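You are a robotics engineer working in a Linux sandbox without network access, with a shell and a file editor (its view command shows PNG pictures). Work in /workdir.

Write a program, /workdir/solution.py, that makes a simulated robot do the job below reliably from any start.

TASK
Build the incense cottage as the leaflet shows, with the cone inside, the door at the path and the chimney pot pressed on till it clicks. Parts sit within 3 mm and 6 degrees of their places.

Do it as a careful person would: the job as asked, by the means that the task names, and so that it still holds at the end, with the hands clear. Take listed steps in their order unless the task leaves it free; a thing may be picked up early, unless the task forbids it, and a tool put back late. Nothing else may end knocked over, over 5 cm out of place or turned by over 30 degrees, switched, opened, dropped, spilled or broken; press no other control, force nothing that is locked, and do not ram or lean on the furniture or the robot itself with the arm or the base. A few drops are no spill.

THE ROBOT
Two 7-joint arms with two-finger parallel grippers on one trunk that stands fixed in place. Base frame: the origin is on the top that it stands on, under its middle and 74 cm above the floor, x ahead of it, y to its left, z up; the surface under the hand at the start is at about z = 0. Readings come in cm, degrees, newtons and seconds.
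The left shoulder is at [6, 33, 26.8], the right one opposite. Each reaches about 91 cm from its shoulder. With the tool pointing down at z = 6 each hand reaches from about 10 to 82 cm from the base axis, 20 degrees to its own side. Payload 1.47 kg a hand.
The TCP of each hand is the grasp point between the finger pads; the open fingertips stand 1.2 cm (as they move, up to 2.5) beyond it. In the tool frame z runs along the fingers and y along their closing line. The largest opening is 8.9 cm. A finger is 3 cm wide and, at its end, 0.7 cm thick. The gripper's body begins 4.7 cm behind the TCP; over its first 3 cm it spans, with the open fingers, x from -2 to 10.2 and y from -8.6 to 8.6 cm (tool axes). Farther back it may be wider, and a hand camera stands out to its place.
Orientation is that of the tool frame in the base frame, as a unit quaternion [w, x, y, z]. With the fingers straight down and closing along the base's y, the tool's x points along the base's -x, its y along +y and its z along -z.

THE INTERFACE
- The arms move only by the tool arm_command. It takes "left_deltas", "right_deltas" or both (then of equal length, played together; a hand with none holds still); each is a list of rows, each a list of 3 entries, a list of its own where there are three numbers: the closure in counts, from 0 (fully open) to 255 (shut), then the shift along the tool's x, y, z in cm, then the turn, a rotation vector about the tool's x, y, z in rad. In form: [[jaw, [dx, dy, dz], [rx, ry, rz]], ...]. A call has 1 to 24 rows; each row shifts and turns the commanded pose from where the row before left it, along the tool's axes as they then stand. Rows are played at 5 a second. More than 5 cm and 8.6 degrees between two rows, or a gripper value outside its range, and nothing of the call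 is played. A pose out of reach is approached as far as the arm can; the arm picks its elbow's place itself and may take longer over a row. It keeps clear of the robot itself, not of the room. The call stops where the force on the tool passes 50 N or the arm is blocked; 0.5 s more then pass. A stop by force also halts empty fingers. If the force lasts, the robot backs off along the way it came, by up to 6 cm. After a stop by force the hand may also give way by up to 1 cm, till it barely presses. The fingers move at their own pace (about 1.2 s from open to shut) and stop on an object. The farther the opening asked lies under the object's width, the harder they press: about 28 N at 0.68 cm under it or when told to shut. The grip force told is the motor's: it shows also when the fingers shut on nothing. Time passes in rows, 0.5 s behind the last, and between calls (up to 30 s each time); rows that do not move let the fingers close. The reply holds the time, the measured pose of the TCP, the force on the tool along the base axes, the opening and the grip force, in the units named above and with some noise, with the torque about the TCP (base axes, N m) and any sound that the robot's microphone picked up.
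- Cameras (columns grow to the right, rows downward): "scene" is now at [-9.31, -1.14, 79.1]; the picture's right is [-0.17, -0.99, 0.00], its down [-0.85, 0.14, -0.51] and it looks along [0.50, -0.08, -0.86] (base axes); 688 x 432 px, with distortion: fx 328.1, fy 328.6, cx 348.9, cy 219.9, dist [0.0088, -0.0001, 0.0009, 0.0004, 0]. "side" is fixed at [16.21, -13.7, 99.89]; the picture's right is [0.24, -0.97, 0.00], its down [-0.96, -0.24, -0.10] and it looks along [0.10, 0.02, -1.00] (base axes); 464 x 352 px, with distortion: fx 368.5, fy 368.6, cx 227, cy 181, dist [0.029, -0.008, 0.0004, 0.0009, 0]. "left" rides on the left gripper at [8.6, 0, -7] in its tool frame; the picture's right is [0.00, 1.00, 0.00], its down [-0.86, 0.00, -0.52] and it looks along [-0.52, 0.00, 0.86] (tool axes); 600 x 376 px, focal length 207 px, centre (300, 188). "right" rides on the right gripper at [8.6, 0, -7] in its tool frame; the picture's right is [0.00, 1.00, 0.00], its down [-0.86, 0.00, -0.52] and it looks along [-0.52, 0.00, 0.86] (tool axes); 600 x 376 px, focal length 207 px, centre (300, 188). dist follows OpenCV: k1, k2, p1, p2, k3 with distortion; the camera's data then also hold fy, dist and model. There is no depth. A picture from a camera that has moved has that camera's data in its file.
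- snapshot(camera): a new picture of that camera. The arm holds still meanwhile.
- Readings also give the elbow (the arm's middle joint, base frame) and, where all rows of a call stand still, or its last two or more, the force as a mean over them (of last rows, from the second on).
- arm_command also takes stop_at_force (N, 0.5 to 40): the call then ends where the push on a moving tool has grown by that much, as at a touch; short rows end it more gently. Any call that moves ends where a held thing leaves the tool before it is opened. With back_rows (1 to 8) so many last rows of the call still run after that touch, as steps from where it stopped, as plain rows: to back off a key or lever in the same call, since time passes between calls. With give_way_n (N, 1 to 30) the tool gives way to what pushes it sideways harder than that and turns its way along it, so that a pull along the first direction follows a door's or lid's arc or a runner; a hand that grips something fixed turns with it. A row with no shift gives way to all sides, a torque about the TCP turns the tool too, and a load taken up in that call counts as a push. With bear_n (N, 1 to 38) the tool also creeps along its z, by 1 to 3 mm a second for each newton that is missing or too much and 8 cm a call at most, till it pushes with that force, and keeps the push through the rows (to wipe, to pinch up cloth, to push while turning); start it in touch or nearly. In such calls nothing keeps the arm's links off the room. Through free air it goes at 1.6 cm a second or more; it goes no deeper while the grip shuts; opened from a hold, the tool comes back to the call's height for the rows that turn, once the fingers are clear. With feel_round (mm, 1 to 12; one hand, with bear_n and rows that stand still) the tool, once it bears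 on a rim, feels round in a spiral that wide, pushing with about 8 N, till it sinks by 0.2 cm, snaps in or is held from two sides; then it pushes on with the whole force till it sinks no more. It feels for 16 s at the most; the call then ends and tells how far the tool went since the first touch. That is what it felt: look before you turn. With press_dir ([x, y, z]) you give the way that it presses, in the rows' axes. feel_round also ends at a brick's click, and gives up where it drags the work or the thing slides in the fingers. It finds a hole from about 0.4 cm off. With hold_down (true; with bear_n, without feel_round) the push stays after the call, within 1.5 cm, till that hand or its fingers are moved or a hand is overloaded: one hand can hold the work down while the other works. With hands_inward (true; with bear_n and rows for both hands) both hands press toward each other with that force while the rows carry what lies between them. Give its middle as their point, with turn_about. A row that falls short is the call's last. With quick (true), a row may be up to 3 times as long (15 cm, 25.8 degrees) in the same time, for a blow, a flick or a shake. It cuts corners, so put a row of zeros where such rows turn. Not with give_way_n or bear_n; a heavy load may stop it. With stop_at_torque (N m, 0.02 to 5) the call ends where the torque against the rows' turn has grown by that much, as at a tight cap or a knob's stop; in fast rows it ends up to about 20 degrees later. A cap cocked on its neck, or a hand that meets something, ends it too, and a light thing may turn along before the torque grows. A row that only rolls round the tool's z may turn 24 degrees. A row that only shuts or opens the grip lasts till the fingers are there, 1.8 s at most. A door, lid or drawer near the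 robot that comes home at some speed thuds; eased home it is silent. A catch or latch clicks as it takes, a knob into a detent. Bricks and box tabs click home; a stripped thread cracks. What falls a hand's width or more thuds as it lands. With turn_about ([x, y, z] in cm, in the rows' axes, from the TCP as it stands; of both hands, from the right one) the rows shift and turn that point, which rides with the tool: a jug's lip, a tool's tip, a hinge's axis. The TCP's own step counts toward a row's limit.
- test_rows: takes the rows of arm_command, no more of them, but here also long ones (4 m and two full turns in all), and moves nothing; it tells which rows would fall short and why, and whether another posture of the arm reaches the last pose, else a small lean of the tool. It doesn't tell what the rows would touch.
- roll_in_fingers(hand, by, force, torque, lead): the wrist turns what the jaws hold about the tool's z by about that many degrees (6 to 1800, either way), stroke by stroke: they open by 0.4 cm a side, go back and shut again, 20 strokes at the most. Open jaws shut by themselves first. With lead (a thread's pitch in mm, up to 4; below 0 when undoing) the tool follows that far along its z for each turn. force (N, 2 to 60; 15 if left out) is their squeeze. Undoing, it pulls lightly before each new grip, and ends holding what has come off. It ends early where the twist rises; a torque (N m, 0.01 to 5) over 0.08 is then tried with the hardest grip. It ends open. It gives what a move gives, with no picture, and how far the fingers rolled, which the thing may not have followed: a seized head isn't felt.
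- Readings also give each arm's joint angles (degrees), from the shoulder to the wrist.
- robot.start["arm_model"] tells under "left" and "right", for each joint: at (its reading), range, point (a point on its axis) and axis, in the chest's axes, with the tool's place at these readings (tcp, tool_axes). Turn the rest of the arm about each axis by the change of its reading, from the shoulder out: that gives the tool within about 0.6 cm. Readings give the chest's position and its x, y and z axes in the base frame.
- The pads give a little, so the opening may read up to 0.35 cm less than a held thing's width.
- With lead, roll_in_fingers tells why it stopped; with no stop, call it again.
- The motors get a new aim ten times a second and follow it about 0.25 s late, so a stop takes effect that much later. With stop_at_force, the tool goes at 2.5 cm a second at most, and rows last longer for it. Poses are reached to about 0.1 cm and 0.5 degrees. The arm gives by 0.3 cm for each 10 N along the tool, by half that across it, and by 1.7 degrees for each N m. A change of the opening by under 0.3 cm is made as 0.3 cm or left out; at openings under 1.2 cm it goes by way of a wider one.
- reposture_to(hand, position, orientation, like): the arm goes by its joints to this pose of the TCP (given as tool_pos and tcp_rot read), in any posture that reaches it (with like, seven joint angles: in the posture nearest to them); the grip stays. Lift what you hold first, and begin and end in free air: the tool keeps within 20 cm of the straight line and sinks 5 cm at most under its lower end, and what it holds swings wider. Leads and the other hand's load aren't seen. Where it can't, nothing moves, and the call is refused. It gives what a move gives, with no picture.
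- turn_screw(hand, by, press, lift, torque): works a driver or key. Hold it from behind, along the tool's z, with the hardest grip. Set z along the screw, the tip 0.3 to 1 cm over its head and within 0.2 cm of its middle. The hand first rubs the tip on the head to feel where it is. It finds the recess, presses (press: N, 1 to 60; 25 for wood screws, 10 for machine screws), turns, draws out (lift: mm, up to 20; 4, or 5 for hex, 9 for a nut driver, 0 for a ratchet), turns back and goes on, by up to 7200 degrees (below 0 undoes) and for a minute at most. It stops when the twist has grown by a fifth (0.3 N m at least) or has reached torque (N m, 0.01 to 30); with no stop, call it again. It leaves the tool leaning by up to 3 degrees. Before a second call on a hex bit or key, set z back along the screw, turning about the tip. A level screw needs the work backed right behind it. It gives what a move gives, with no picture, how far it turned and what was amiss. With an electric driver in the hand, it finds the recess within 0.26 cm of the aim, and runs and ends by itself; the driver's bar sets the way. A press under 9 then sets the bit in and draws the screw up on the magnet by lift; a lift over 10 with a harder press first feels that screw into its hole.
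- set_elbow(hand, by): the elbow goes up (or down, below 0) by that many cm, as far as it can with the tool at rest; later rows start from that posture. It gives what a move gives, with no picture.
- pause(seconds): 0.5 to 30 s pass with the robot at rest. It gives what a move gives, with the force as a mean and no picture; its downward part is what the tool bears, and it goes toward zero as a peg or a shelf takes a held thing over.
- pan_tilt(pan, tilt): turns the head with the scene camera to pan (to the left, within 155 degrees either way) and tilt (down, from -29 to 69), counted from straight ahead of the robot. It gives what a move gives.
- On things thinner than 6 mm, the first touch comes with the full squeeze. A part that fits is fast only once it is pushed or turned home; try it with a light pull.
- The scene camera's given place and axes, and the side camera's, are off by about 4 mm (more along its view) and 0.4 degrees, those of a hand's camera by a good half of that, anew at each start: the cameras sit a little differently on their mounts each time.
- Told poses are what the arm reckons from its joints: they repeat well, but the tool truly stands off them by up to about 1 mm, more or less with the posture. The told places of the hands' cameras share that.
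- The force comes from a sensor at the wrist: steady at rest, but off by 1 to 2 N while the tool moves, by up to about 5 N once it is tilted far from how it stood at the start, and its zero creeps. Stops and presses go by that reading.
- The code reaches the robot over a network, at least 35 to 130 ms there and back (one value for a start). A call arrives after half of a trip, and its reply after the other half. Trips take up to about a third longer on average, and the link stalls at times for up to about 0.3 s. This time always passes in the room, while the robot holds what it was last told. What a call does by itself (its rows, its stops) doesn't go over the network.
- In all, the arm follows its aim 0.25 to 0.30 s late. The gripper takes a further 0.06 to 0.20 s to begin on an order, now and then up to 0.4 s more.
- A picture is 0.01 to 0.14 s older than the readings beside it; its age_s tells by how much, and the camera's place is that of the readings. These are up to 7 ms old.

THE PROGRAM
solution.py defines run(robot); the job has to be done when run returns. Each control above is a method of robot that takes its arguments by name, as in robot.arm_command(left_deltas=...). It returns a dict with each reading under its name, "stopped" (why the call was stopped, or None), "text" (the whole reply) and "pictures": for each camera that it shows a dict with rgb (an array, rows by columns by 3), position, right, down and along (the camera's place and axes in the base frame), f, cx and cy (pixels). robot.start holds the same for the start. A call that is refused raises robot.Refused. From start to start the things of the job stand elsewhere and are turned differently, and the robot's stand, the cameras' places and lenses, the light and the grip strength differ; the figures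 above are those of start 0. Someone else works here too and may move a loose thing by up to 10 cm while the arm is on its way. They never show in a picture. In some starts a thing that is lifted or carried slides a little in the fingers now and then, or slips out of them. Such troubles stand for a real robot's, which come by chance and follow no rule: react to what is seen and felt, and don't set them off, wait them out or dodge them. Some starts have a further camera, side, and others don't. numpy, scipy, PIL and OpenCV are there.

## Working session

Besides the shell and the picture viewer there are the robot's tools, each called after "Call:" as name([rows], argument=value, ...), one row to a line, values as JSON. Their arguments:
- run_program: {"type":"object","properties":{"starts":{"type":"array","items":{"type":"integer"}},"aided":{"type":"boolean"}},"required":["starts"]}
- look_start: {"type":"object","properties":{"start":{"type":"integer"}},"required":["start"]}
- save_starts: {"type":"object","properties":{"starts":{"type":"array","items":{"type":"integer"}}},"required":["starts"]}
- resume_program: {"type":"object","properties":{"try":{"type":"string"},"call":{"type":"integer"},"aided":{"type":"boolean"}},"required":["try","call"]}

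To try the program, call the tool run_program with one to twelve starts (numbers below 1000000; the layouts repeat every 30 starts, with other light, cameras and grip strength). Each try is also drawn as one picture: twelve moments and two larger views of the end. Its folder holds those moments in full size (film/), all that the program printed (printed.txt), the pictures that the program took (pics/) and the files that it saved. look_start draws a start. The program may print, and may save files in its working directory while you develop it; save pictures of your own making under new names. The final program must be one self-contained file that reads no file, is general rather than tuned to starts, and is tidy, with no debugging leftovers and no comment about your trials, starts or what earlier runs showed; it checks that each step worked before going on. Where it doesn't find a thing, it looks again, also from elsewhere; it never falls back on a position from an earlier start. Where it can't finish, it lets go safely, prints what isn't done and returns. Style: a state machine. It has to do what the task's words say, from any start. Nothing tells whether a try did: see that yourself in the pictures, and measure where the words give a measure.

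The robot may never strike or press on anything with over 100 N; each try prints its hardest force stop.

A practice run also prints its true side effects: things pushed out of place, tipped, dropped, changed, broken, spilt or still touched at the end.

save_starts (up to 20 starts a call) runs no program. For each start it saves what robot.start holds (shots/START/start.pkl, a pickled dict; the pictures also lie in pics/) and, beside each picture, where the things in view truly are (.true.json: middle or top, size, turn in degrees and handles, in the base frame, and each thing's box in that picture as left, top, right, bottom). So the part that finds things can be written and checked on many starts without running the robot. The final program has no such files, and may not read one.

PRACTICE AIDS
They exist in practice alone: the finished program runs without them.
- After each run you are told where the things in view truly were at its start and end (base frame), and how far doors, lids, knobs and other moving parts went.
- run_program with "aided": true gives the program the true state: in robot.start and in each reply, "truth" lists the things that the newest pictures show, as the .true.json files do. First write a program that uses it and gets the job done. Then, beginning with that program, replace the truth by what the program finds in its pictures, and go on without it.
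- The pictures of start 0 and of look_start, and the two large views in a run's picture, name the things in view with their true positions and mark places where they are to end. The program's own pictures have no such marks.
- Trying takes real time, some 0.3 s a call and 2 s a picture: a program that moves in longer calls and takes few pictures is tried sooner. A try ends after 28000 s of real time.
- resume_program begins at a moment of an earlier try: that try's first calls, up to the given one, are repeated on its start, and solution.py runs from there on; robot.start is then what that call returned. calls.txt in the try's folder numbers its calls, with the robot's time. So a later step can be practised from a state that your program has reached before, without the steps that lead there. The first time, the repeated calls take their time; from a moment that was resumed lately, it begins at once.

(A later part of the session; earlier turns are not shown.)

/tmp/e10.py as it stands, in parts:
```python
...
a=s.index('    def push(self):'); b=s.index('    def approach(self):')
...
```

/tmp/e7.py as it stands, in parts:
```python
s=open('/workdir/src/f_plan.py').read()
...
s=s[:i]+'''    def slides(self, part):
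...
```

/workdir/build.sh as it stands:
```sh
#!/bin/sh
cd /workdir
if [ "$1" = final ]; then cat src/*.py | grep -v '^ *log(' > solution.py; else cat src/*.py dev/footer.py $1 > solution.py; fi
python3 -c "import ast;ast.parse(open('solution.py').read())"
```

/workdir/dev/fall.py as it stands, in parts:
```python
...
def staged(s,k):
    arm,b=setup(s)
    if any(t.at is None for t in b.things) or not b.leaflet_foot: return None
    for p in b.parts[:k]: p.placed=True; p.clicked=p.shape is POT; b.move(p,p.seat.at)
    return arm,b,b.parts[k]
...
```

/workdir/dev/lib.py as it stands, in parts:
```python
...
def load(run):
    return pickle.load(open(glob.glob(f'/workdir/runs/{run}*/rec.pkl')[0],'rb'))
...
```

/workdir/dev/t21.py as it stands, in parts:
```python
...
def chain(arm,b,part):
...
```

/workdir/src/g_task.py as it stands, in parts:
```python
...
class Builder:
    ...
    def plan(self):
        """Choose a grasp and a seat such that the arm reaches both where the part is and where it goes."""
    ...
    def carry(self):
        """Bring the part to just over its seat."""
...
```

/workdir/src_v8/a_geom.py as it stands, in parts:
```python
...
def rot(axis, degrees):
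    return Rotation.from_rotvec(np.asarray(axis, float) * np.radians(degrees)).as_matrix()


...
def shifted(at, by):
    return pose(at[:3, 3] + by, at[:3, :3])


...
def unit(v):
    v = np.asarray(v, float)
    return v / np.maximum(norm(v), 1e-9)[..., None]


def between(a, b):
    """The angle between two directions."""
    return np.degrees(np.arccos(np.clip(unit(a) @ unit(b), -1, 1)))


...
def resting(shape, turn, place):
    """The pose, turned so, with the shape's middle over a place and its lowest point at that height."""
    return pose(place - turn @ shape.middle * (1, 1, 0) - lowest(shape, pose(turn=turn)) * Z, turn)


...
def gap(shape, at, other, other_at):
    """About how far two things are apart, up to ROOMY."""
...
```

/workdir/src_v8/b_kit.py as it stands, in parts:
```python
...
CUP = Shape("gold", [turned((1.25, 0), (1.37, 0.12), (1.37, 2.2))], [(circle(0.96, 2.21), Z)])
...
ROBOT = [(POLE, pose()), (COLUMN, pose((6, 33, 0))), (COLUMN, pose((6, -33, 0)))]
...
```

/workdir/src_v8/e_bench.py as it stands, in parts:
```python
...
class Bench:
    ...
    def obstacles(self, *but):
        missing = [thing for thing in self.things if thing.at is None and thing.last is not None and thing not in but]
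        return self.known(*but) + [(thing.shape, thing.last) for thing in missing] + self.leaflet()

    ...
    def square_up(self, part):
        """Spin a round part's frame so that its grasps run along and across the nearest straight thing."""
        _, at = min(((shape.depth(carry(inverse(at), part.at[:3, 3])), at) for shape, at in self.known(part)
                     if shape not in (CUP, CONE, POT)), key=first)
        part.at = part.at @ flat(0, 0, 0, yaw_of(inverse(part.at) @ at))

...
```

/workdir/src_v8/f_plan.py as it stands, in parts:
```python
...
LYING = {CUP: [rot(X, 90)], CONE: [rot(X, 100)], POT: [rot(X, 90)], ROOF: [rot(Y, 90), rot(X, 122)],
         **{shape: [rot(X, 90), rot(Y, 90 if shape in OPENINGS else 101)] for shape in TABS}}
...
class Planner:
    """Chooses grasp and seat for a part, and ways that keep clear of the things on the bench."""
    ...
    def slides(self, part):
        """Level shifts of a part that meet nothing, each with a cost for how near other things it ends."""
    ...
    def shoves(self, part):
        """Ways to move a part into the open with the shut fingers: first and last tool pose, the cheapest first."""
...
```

View /workdir/runs/055_start127/film.png

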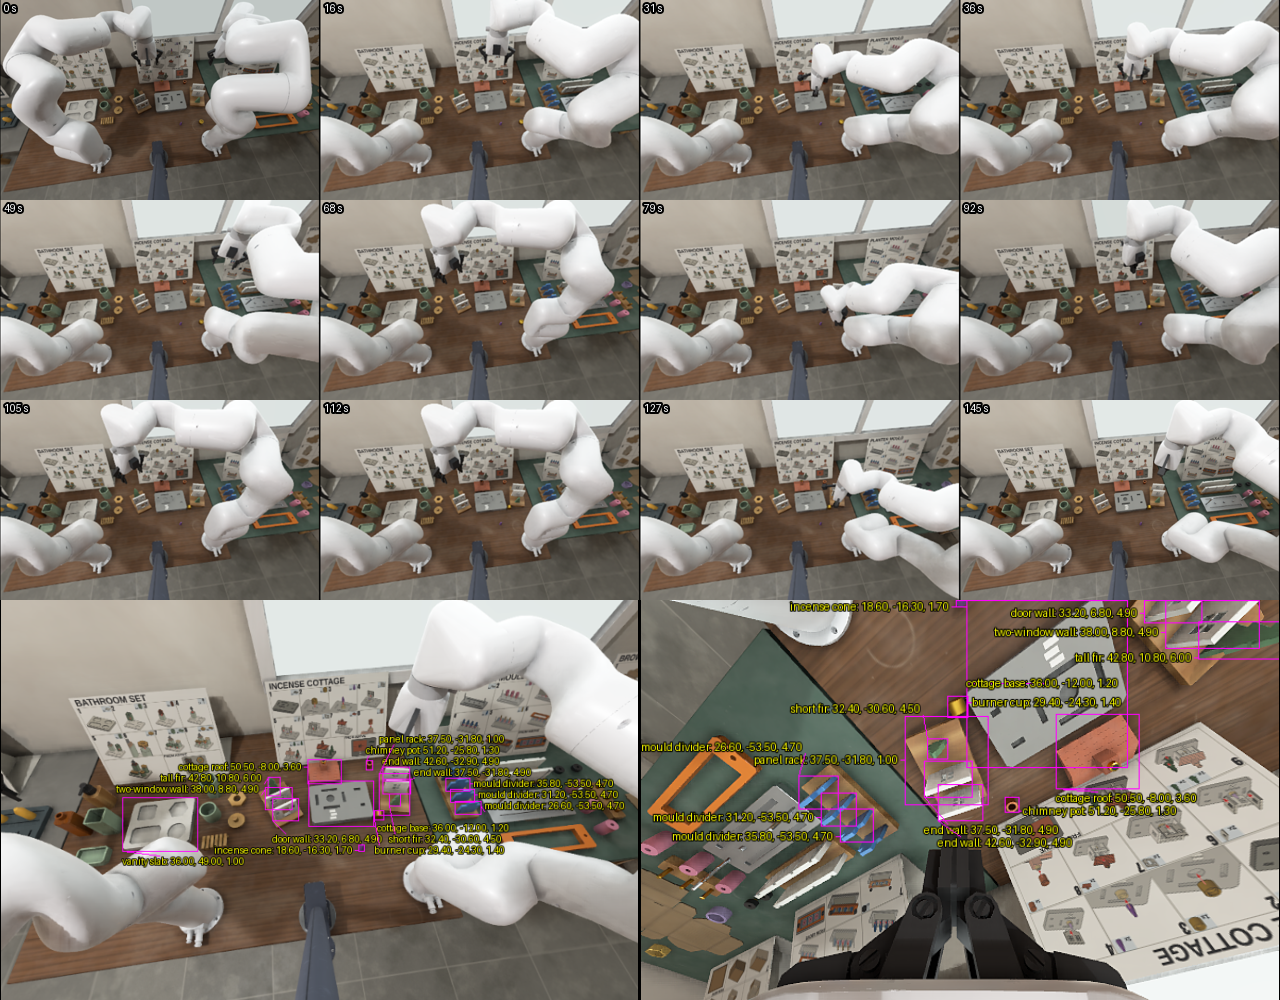

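View /workdir/runs/055_start119/film.png

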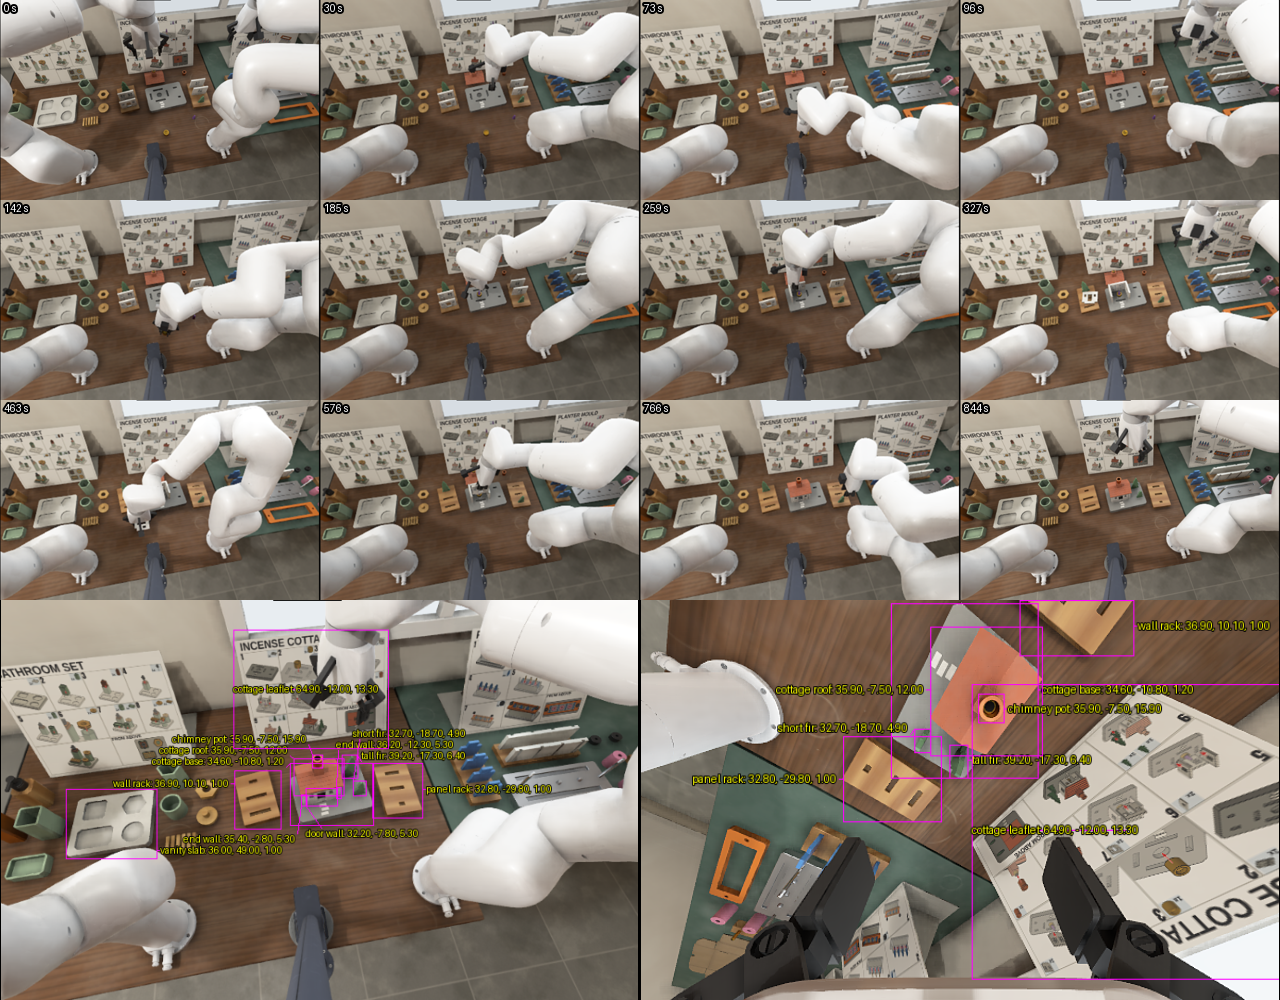

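View /workdir/runs/055_start125/film.png

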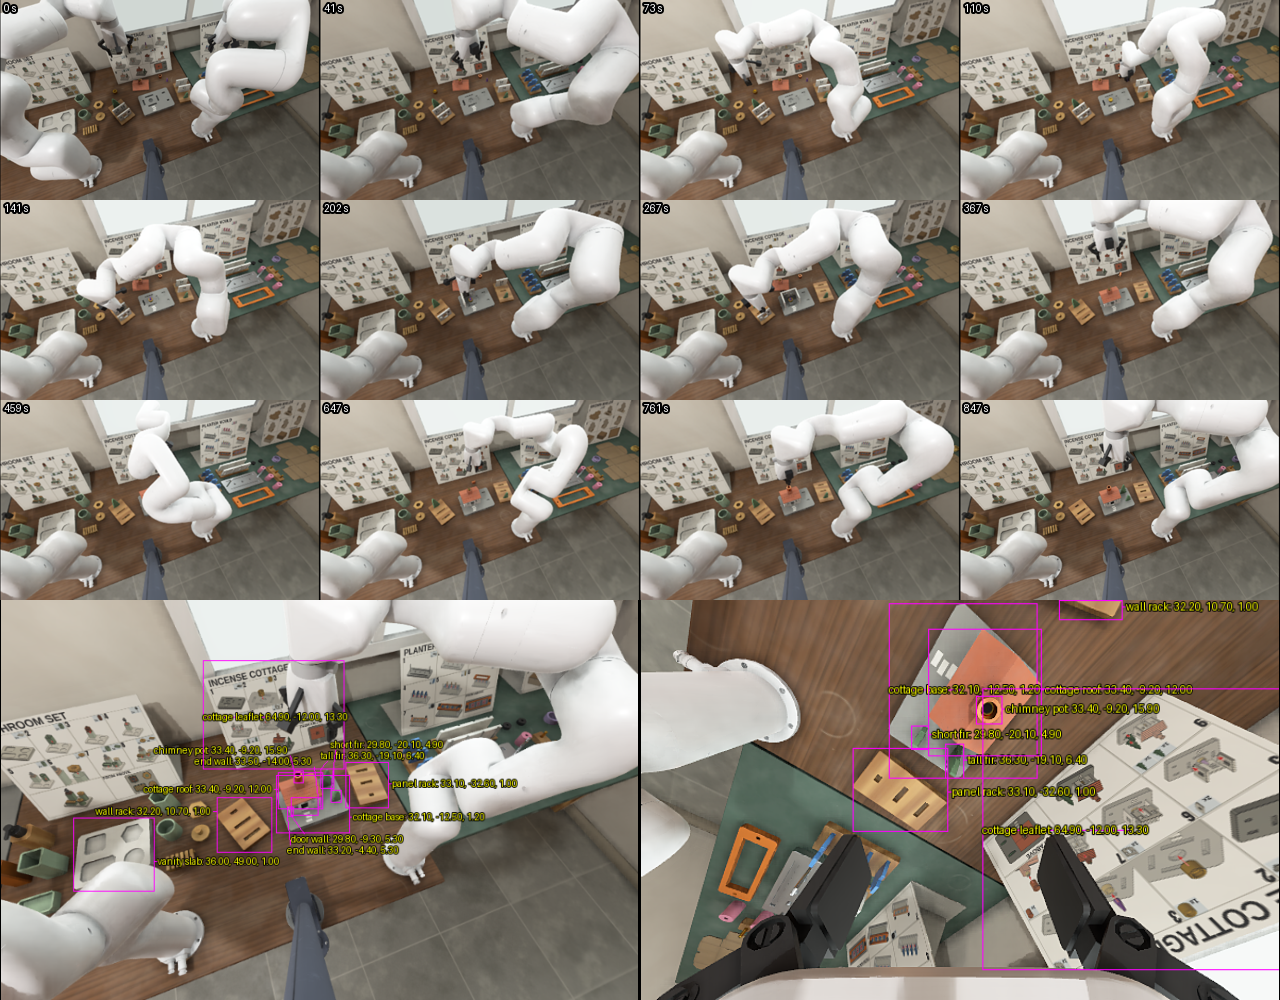

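```bash
cd /workdir && cp solution.py solution_v9.py && cp -r src src_v9; for s in 117 118; do echo -n "$s: "; awk '{if($4=="pause" && $2-p>1.9) printf "pause2 at %s s (call %s); ",$2,$1; p=$2}' runs/054_start$s/calls.txt; echo; done; for s in 119 120 121 122 123 124 125 126 127 128; do echo -n "$s: "; awk '{if($4=="pause" && $2-p>1.9) printf "pause2 at %s s (call %s); ",$2,$1; p=$2}' runs/055_start$s/calls.txt; echo; done; sed -n 60,200p dev/footer.py; cat dev/t23.py dev/t31.py dev/resume.py dev/x_drop.py dev/x_until.py; sed -n 40,80p dev/lib.py
```

```text
117: pause2 at 175.3 s (call 111); 
118: 
119: pause2 at 82.3 s (call 46); pause2 at 314.5 s (call 193); pause2 at 616.1 s (call 361); 
120: 
121: 
122: 
123: 
124: 
125: pause2 at 357.2 s (call 207); pause2 at 502.9 s (call 284); 
126: 
127: pause2 at 87.7 s (call 47); 
128: 
        if t.seen is None: t.seen = b.arm.tool[:3, 3]
    return getattr(b, c["state"])
RESUME, HOOK = None, None
def run(robot):
    robot = _Robot(robot)
    if RESUME: robot.start = robot.pause(seconds=0.5)
    b = _B[0] = Builder(robot); t0 = _time.time()
    state = _restore(b, RESUME) if RESUME else b.make_room
    robot.n += bool(RESUME)
    trace = []
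    try:
        while state:
            b.state_name = getattr(state, "__name__", None) or state.func.__name__
            _CK.append(_save(b))
            _LOG.append("#%d %.0fs/%.0f/%.0f %s %s %s" % (len(_CK) - 1, b.link.readings["time_s"], _time.time() - t0, _time.process_time(), b.state_name, b.part and b.part.name, b.arm.name))
            if b.state_name in ("survey", "settle", "retry", "examine", "change_hands", "lost") and b.part: _NOTE.append("%d:%s %s" % (len(_CK) - 1, b.state_name, b.part.name[:9]))
            state = HOOK(b, state) if HOOK else state()
            if b.state_name == "survey":
                for t in b.bench.things:
                    if not getattr(t, "placed", False): log("   ", t.name, None if t.at is None else _show(t.at))
    except Exception:
        print("CRASH", _tb.format_exc()[-900:])
    finally:
        print("; ".join(_NOTE)[:900], "| cpu %.0f real %.0f" % (_time.process_time(), _time.time() - t0))
        _dump()
# t23.py [seeds] [v] : coverage of recovery planning for the simulated falls
exec(open('/workdir/dev/fall.py').read().split("if __name__=='__main__':\n    F=")[0])
exec("def chain"+open('/workdir/dev/t21.py').read().split("def chain")[1].split("if __name__")[0])
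F=pickle.load(open('/workdir/dev/falls.pkl','rb'))
def one(seed):
    s,k,at=F[seed]; arm,b,part=staged(s,k); part.at=at; t0=time.time()
    m=carry(at,part.shape.middle).round(1); tl=round(between(at[:3,2],Z))
    near=[t.name for t in b.things if t is not part and gap(part.shape,at,t.shape,t.at)<0.15]
    out=chain(arm,b,part)
    return seed,s,part.name,m,tl,near,out,'%.0fs'%(time.time()-t0)
if __name__=='__main__':
    C=collections.defaultdict(collections.Counter)
    with multiprocessing.Pool(2) as pool:
        for r in pool.imap(one,[s for s in F if len(sys.argv)<2 or s in eval(sys.argv[1])]):
            C[r[2]][r[6][-1],len(r[6])]+=1
            if r[6][-1]!='seat' or len(sys.argv)>2: print(*r)
    for k in C: print(k,dict(C[k]))
# t31.py run ck : recovery chain from a checkpoint
exec(open('/workdir/dev/fall.py').read().split("if __name__=='__main__':\n    F=")[0])
exec("def chain"+open('/workdir/dev/t21.py').read().split("def chain")[1].split("if __name__")[0])
c=pickle.load(open(glob.glob('runs/%s*/ck.pkl'%sys.argv[1])[0],'rb'))[int(sys.argv[2])]
arm,b=setup(0); b=Bench(); b.leaflet_foot=c['foot']
for t,(at,pl) in zip(b.things,c['things']): t.at=None if at is None else np.array(at); t.placed=bool(pl); t.clicked=t.placed and t.shape is POT
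print('stray',b.stray_part() and b.stray_part().name,'next',b.next_part().name); t0=time.time()
print(chain(arm,b,b.stray_part() or b.next_part()),time.time()-t0)
# usage: resume.py run checkpoint [extra.py]
import sys,glob,pickle,subprocess
run=glob.glob('/workdir/runs/%s*'%sys.argv[1])[0]; c=pickle.load(open(run+'/ck.pkl','rb'))[int(sys.argv[2])]
subprocess.run(['/workdir/build.sh']+sys.argv[3:])
open('/workdir/solution.py','a').write('\nRESUME = %r\n'%c)
print(run.split('/')[-1],'call',c['call'],c['state'])

_RNG = np.random.default_rng(SEED if "SEED" in globals() else 0)
_DROPPED = collections.Counter()
def HOOK(b, state):
    if b.state_name == "carry" and b.seat is b.part.seat and _DROPPED[b.part.name] < 1 and any(k in b.part.name for k in DROPS) and b.still_holds():
        _DROPPED[b.part.name] += 1
        rng = np.random.default_rng(int(abs(b.part.at[0, 3]) * 1000))
        way = b.way_to(b.place(b.seat.entry[0]))
        n = rng.integers(1, max(2, int(len(way) * SHARE)) + 1)
        b.arm.follow(way[:n]); b.arm.set_opening(b.grasp.opening); b.holding = False
        return b.lost
    return state()
DROPS, SHARE = ["cup", "cone", "wall"], 0.8

def HOOK(b, state):
    return None if b.part and "wall" in b.part.name else state()
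        for q in p.project(pts): cv2.circle(im,tuple(np.int32(np.round(((q+.5)*sc-.5)*8))),6,col,-1,cv2.LINE_AA,3)
    c=(p.project(pt)*sc).astype(int); h=half*sc
    return im[max(0,c[1]-h):c[1]+h,max(0,c[0]-h):c[0]+h]
def thing(d,name): return [at for n,at,_ in d['things'] if n==name][0]
def log(*a): pass
SH["wall rack"],SH["panel rack"]=[(r,0) for r in RACKS]
SIZE_MID={CUP:1.1,CONE:1.7,POT:1.25,ROOF:3.6,BASE:1.2,**{r:1.0 for r in RACKS},TALL_FIR:3.975,SHORT_FIR:2.475,WINDOW_WALL:2.875,DOOR_WALL:2.875,END_WALL:2.875}
def true_things(d):
    """upright things of a picture's truth: name, shape, pose"""
    return [(t['name'],SH[t['name']][0],flat(*t['centre'][:2],t['centre'][2]-SIZE_MID[SH[t['name']][0]],t['yaw'])) for t in d['truth'] or [] if t['name'] in SH and t['tilt']<3]
def calibrated(R):
    d=[d for d in R if d['calibrated'] and d['arm']=='right'][0]
    c=Camera(); c.correction=d['correction']; c.grey=d['grey']; c.calibrated=True; return c
def wrap(a,p=360.): return (a+p/2)%p-p/2
```

```bash
cd /workdir && ./build.sh && cat dev/fall.py && sed -n '/def chain/,/^if __name__/p' dev/t21.py && cat dev/ls.sh
```

```text
# fall.py seeds : sample how dropped parts come to rest, with my own models; saves dev/falls.pkl
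exec(open('/workdir/dev/t18.py').read().split("if __name__")[0])
import mujoco
def quat(R): x,y,z,w=Rotation.from_matrix(R).as_quat(); return '%f %f %f %f'%(w,x,y,z)
def simulate(shape,at,others,vel,spin,mu):
    meshes,bodies=[],[]
    def geoms(sh,dens):
        out=''
        for so in sh.solids:
            n='m%d'%len(meshes); meshes.append('<mesh name="%s" vertex="%s"/>'%(n,' '.join('%f'%v for v in (so.corners/100).ravel())))
            out+='<geom type="mesh" mesh="%s" density="%d"/>'%(n,dens)
        return out
    bodies.append('<body pos="%f %f %f" quat="%s"><freejoint/>%s</body>'%(*at[:3,3]/100,quat(at[:3,:3]),geoms(shape,1200)))
    for sh,o in others: bodies.append('<body pos="%f %f %f" quat="%s">%s</body>'%(*o[:3,3]/100,quat(o[:3,:3]),geoms(sh,1000)))
    xml='<mujoco><option timestep="0.001" cone="elliptic"><flag multiccd="enable"/></option><default><geom friction="%f 0.002 0.0002" condim="6" solref="0.004 1"/></default><asset>%s</asset><worldbody><geom type="plane" size="2 2 1"/>%s</worldbody></mujoco>'%(mu,''.join(meshes),''.join(bodies))
    m=mujoco.MjModel.from_xml_string(xml); d=mujoco.MjData(m); d.qvel[:3]=vel/100; d.qvel[3:]=spin
    mujoco.mj_step(m,d,3000); w,x,y,z=d.qpos[3:7]
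    return pose(d.qpos[:3]*100,Rotation.from_quat([x,y,z,w]).as_matrix())
def staged(s,k):
    arm,b=setup(s)
    if any(t.at is None for t in b.things) or not b.leaflet_foot: return None
    for p in b.parts[:k]: p.placed=True; p.clicked=p.shape is POT; b.move(p,p.seat.at)
    return arm,b,b.parts[k]
def sample(seed):
    rng=np.random.default_rng(seed); s=int(rng.integers(30)); k=int(rng.integers(10)); x=staged(s,k)
    if not x: return None
    arm,b,part=x; P=Planner(b,arm)
    if part.period==ROUND: b.square_up(part)
    p=P.plan(part)
    if p is None or p.seat is not part.seat: return None
    g=p.grasp.tool; start=raised(part.at@g,1.5); way=[start]+P.way(start,p.seat.at@p.seat.entry[0]@p.spin@g,p.grasp.width,(part,g),False)
    fine=[blend(a,c,t) for a,c in zip(way,way[1:]) for n in [max(1,int(max(apart(a,c)[0]/3,apart(a,c)[1]/8)+1))] for t in np.arange(n)/n]
    i=min(len(fine)-2,int(rng.integers(2,7)) if rng.random()<.6 else int(rng.integers(2,len(fine)+1)))
    at=fine[i]@inverse(g); vel=(fine[i+1][:3,3]-fine[i][:3,3])*5*rng.uniform(.3,1)
    return s,k,simulate(part.shape,at,b.obstacles(part)+ROBOT,vel+rng.normal(0,2,3),rng.normal(0,1.5,3),rng.uniform(.4,.9))
if __name__=='__main__':
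    F={seed:x for seed in eval(sys.argv[1]) for x in [sample(seed)] if x}
    pickle.dump(F,open('/workdir/dev/falls.pkl','wb'))
    C=collections.defaultdict(collections.Counter)
    for s,k,at in F.values():
        sh=Bench().parts[k].shape if 0 else None
        C[k][int(round(between(at[:3,2],Z)/15)*15)]+=1
    for k in sorted(C): print(k,sorted(C[k].items()))
def chain(arm,b,part):
    P=Planner(b,arm); out=[]
    for _ in range(5):
        p=(part.period==ROUND and b.square_up(part)) or P.plan(part)
        if p is None:
            ps=P.shoves(part); return out+(['%d %s'%(len(ps),(ps[0][1]-ps[0][0])[:2,3].round()),'PUSH'] if ps else ['NONE'])
        if p.seat is part.seat: return out+['seat']
        t0=part.at@p.grasp.tool; part.at=p.seat.at@p.spin
        out.append('%s%s(%.0f %.0f°>%.0f°)'%(p.seat.host.name,'' if part.upright else '-bed',p.cost,between(t0[:3,2],-Z),between((part.at@p.grasp.tool)[:3,2],-Z)))
    return out+['LOOP']
if __name__=='__main__':
#!/bin/sh
# short log: ls.sh run from to
awk -v a=$2 -v b=$3 '/^#/{n=substr($1,2)+0} n>=a&&n<=b' /workdir/runs/$1/log.txt | grep -v "^        \|picture\|refit\|candidate\|    seat \|faces" | sed 's/ right$//; s/array//; s/ [0-9]*s\/[0-9]*\// /' | cut -c1-${W:-130} | awk '/^#/{printf "%s%s", (NR>1?"\n":""), $0; next}{sub(/^ +/,""); printf " | %s", $0}END{print ""}' | grep -v " choose [a-z -]*$\| release [a-z -]*$"
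```

Call:
run_program(starts=[127], aided=true)

```text
start 127: the program ran to its end; ended at 455 s after 282 calls; force stops 0; side effects: none; picture: runs/056_start127/film.png
truly, at the start (base frame, cm): cottage base middle [36.0, -12.0, 1.2], turned -90.0 degrees; door wall middle [33.2, 6.8, 4.9], turned -68.0 degrees; two-window wall middle [38.0, 8.8, 4.9], turned -68.0 degrees; end wall middle [37.5, -31.8, 4.9], turned -103.0 degrees; end wall middle [42.6, -32.9, 4.9], turned -103.0 degrees; tall fir middle [42.8, 10.8, 6.0], turned -68.0 degrees; short fir middle [32.4, -30.6, 4.5], turned -103.0 degrees; burner cup middle [18.1, -29.4, 1.1], turned 53.0 degrees; incense cone middle [18.6, -16.3, 1.7], turned 137.0 degrees; cottage roof middle [50.5, -8.0, 3.6], turned -90.0 degrees; chimney pot middle [51.2, -25.8, 1.3], turned -76.0 degrees; cottage leaflet middle [64.9, -12.0, 13.3], turned -90.0 degrees; mould divider middle [40.4, -53.5, 4.7], turned -90.0 degrees; mould divider middle [35.8, -53.5, 4.7], turned -90.0 degrees; panel rack middle [37.5, -31.8, 1.0], turned -103.0 degrees; wall rack middle [38.0, 8.8, 1.0], turned -68.0 degrees
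truly, at the end (base frame, cm): cottage base middle [36.0, -12.0, 1.2], turned -90.0 degrees; door wall middle [33.9, -8.8, 5.3], turned 90.0 degrees; two-window wall middle [41.0, -8.8, 5.3], turned 90.0 degrees; end wall middle [37.4, -4.0, 5.3], turned -180.0 degrees; end wall middle [37.4, -13.5, 5.3], turned 0.0 degrees; tall fir middle [40.0, -18.8, 6.4], turned -91.0 degrees; short fir middle [33.5, -19.5, 4.9], turned -90.0 degrees; burner cup middle [37.5, -8.8, 2.6], turned 126.0 degrees; cottage roof middle [37.5, -8.8, 12.0], turned 90.0 degrees; chimney pot middle [37.5, -8.8, 15.9], turned 117.0 degrees; panel rack middle [37.5, -31.8, 1.0], turned -103.0 degrees; cottage leaflet middle [64.9, -12.0, 13.3], turned -90.0 degrees; vanity slab middle [36.0, 49.0, 1.0], turned -90.0 degrees; wall rack middle [38.0, 8.8, 1.0], turned -68.0 degrees
snap | cpu 29 real 398
```

```bash
cd /workdir && python3 dev/chk.py 056; cat dev/t18.py | head -30; cat > dev/t33.py <<'E'
# the cup wedged between base and rack
exec(open('/workdir/dev/fall.py').read().split("if __name__=='__main__':\n    F=")[0])
exec("def chain"+open('/workdir/dev/t21.py').read().split("def chain")[1].split("if __name__")[0])
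for yaw in (80,170,-100,-10):
    arm,b,part=staged(7,0); part.at=resting(CUP,rot(Z,yaw)@rot(X,90),(29.4,-24.3,0))
    print(yaw,[(t.name,round(gap(CUP,part.at,t.shape,t.at),2)) for t in b.things if t is not part and gap(CUP,part.at,t.shape,t.at)<1])
    P=Planner(b,arm); print('slides',[(round(c,1),s[:2].round(1).tolist()) for c,s in P.slides(part)[:5]])
    t0=time.time(); print(chain(arm,b,part),time.time()-t0)
E
timeout 300 python3 dev/t33.py; python3 -c "
import pickle;print(len(pickle.load(open('/workdir/dev/falls.pkl','rb'))))"
```

```text
056_start127 worst 0.10 pot 15.9 []
# offline planning on true layouts
exec(open('/workdir/dev/lib.py').read())
class L: pass
def setup(s):
    st=pickle.load(open(f'/workdir/shots/{s}/start.pkl','rb')); l=L(); l.readings=st
    arm=Arm(l,'right'); b=Bench(); th={}
    for f in glob.glob(f'/workdir/shots/{s}/pics/*.true.json'):
        for t in json.load(open(f))['things']: th[(t['name'],tuple(t['centre']))]=t
    for n,sh,at in true_things(dict(truth=[dict(t,tilt=0) for t in th.values()])):
        for t in b.things:
            if t.shape is sh and t.at is None: t.at=at; break
    ww=b.parts[2]; sf=b.parts[8]
    if ww.at is not None: b.racks[0].at=shifted(ww.at,-2*Z)
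    if sf.at is not None: b.racks[1].at=sf.at@pose([0,5.2,-2])
    b.leaflet_foot=[t['centre'][0]-6.5 for t in th.values() if t['name']=='cottage leaflet'][:1]; b.leaflet_foot=b.leaflet_foot[0] if b.leaflet_foot else None
    return arm,b
if __name__=='__main__':
  for s in eval(sys.argv[1]):
    arm,b=setup(s); P=Planner(b,arm); out=[]
    for part in b.parts[:int(sys.argv[2])]:
        if part.at is None or b.base.at is None or part.seat.host.at is None: continue
        p=(part.period==ROUND and b.square_up(part)) or P.plan(part)
        if p is None: out.append(part.name+' NONE')
        elif p.cost>8 or p.seat is not part.seat:
            t=part.at@p.grasp.tool; out.append('%s %.0f/%.0f°%s'%(part.name,p.cost,between(t[:3,2],-Z),'' if p.seat is part.seat else ' via '+p.seat.host.name))
        part.placed=True; part.clicked=part.shape is POT; b.move(part,part.seat.at)
    print(s,'; '.join(out))
505Traceback (most recent call last):
  File "/workdir/dev/t33.py", line 5, in <module>
    arm,b,part=staged(7,0); part.at=resting(CUP,rot(Z,yaw)@rot(X,90),(29.4,-24.3,0))
    ^^^^^^^^^^
TypeError: cannot unpack non-iterable NoneType object
```

```bash
cd /workdir && ls runs/055_start127/pics | tail -12; python3 - <<'E'
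import glob,cv2,numpy as np
f=sorted(glob.glob('/workdir/runs/055_start127/pics/*right*.png'))[-4:]
ims=[cv2.imread(x) for x in f]
cv2.imwrite('/tmp/a.png',np.vstack([np.hstack(ims[:2]),np.hstack(ims[2:])]))
E
```

```text
070_right.json
070_right.png
075_right.json
075_right.png
081_right.json
081_right.png
084_right.json
084_right.png
088_right.json
088_right.png
091_right.json
091_right.png
```

View /tmp/a.png

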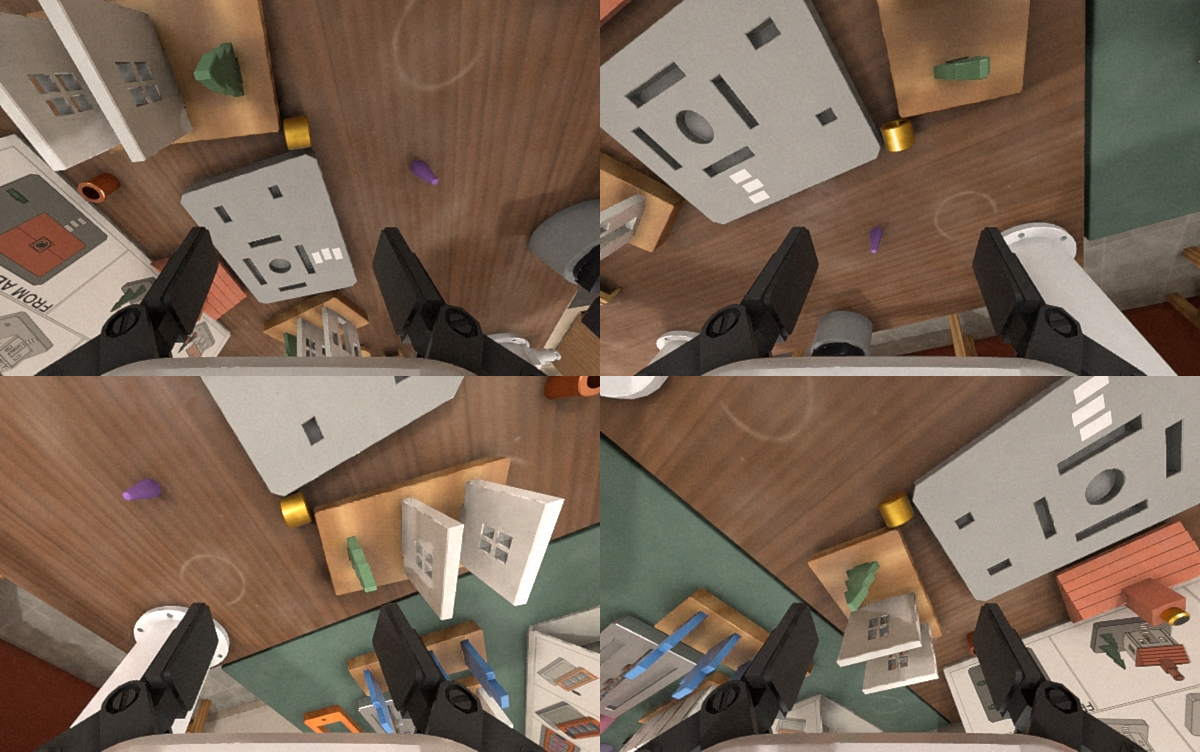

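```bash
cd /workdir && time timeout 570 python3 dev/t23.py > /tmp/t23_a.txt 2>&1; grep -c NONE /tmp/t23_a.txt; grep "NONE\|LOOP" /tmp/t23_a.txt | cut -c1-190
```

```text
0
real	9m30.010s
user	0m0.729s
sys	0m0.061s
```

```bash
cd /workdir && pkill -f t23.py; export OMP_NUM_THREADS=1 OPENBLAS_NUM_THREADS=1; time timeout 3400 python3 -u dev/t23.py > /tmp/t23_a.txt 2>&1
```

```text
Still running in the background as job /tmp/bash_jobs.1000/0af0a1b5e191 (pid 6945).
```

```bash
cd /workdir; grep -c PUSH /tmp/t23_a.txt; grep "NONE\|LOOP" /tmp/t23_a.txt | cut -c1-200;  tail -10 /tmp/t23_a.txt | grep -v NONE
```

```text
18
395 13 burner cup [31.9  1.   2.8] 49 ['base', 'rack'] ['NONE'] 6s
411 6 incense cone [29.3 -6.3  3. ] 100 ['base'] ['NONE'] 12s
incense cone {('seat', 2): 4, ('seat', 3): 22, ('seat', 1): 4, ('NONE', 1): 1, ('PUSH', 2): 1}
burner cup {('seat', 1): 39, ('seat', 2): 4, ('seat', 3): 5, ('NONE', 1): 1}
roof {('seat', 1): 60, ('seat', 3): 8}
two-window wall {('seat', 2): 29, ('seat', 1): 16, ('seat', 3): 15, ('PUSH', 2): 1}
tall fir {('seat', 2): 24, ('seat', 3): 31, ('seat', 1): 4, ('PUSH', 2): 4}
door wall {('seat', 3): 31, ('seat', 2): 8, ('seat', 1): 9}
outer end wall {('seat', 3): 11, ('seat', 2): 24, ('seat', 1): 7}
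short fir {('seat', 2): 13, ('seat', 1): 18, ('seat', 3): 12, ('PUSH', 2): 8}
inner end wall {('seat', 3): 20, ('seat', 2): 23, ('seat', 1): 2}
chimney pot {('seat', 2): 16, ('seat', 3): 24, ('seat', 1): 6}
```

```bash
cd /workdir; cat > dev/t34.py <<'E'
# t34.py seeds : round parts rolled into niches; is there a first step?
exec(open('/workdir/dev/fall.py').read().split("if __name__=='__main__':\n    F=")[0])
def case(seed):
    rng=np.random.default_rng(seed); s=int(rng.integers(30)); k=int(rng.choice([0,1,7])); x=staged(s,k)
    if not x: return None
    arm,b,part=x; sh=part.shape; others=b.obstacles(part)+ROBOT
    turn=rot(Z,rng.uniform(0,360))@(LYING[sh][0] if rng.random()<.85 else np.eye(3))
    G=lambda at: min(gap(sh,at,*o) for o in others)
    for _ in range(50):
        at=resting(sh,turn,(*(b.base.at[:2,3]+rng.uniform(-16,16,2)),0))
        if G(at)>0.05: break
    else: return None
    goal=(b.base.at[:3,3]+b.racks[int(rng.integers(2))].at[:3,3]*1.6)/2.6
    for _ in range(150):
        d=unit((goal-at[:3,3])*(1,1,0))
        for a in (0,40,-40,75,-75):
            n=shifted(at,0.15*rot(Z,a)@d)
            if G(n)>0.02: at=n; break
        else: break
    part.at=at; return s,arm,b,part
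def one(seed):
    c=case(seed)
    if not c: return None
    s,arm,b,part=c; at=part.at; t0=time.time(); P=Planner(b,arm); b.square_up(part)
    near=[t.name for t in b.things if t is not part and gap(part.shape,at,t.shape,t.at)<0.3]
    if P.plan(part): out='grasp'
    else:
        ps=P.shoves(part); out='NONE %d slides'%len(P.slides(part)) if not ps else 'shove'+(' top' if len(ps[0])>2 and ps[0][2] else '')
    return seed,s,part.name,carry(at,part.shape.middle).round(1).tolist(),round(between(at[:3,2],Z)),near,out,'%.0fs'%(time.time()-t0)
if __name__=='__main__':
    import multiprocessing
    C=collections.Counter()
    with multiprocessing.Pool(2) as pool:
        for r in pool.imap(one,eval(sys.argv[1])):
            if r:
                C[r[2],r[6][:9]]+=1
                if r[6]!='grasp': print(*r)
    print(sorted(C.items()))
E
export OMP_NUM_THREADS=1 OPENBLAS_NUM_THREADS=1; timeout 560 python3 -u dev/t34.py "range(120)" > /tmp/t34_a.txt 2>&1; grep "NONE\|Error" /tmp/t34_a.txt | cut -c1-400
```

```text
6 13 incense cone [33.2, -22.6, 0.6] 100 ['base'] NONE 13 slides 9s
7 28 incense cone [45.5, -15.6, 0.6] 100 ['base', 'roof'] NONE 27 slides 14s
8 21 burner cup [33.1, -31.9, 1.4] 90 ['rack'] NONE 14 slides 6s
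14 4 chimney pot [39.2, 0.8, 1.2] 90 ['rack'] NONE 12 slides 6s
16 16 incense cone [21.4, -6.2, 0.6] 100 ['base', 'rack'] NONE 20 slides 9s
32 26 burner cup [45.6, -1.1, 1.4] 90 ['base', 'roof'] NONE 10 slides 7s
33 26 incense cone [32.1, -22.9, 1.7] 0 ['base'] NONE 9 slides 13s
36 11 burner cup [43.8, -6.5, 1.1] 0 ['base', 'roof'] NONE 4 slides 9s
37 4 chimney pot [37.3, 0.6, 1.2] 90 [] NONE 13 slides 6s
40 16 chimney pot [23.6, -6.3, 1.2] 0 ['base'] NONE 7 slides 11s
62 13 incense cone [33.7, 0.4, 0.6] 100 ['base'] NONE 10 slides 10s
63 13 incense cone [26.2, -3.3, 0.6] 100 ['base'] NONE 52 slides 11s
66 28 chimney pot [44.5, -24.6, 1.2] 90 ['base', 'rack'] NONE 24 slides 6s
89 25 incense cone [31.1, -1.6, 0.6] 100 [] NONE 16 slides 10s
92 13 incense cone [32.8, -24.5, 0.6] 100 ['rack'] NONE 10 slides 7s
102 13 burner cup [42.1, 1.4, 1.4] 90 ['base', 'rack'] NONE 13 slides 7s
114 4 chimney pot [33.4, 0.6, 1.2] 90 ['base'] NONE 22 slides 7s
[(('burner cup', 'NONE 10 s'), 1), (('burner cup', 'NONE 13 s'), 1), (('burner cup', 'NONE 14 s'), 1), (('burner cup', 'NONE 4 sl'), 1), (('burner cup', 'grasp'), 13), (('burner cup', 'shove'), 1), (('chimney pot', 'NONE 12 s'), 1), (('chimney pot', 'NONE 13 s'), 1), (('chimney pot', 'NONE 22 s'), 1), (('chimney pot', 'NONE 24 s'), 1), (('chimney pot', 'NONE 7 sl'), 1), (('chimney pot', 'grasp'), 
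```

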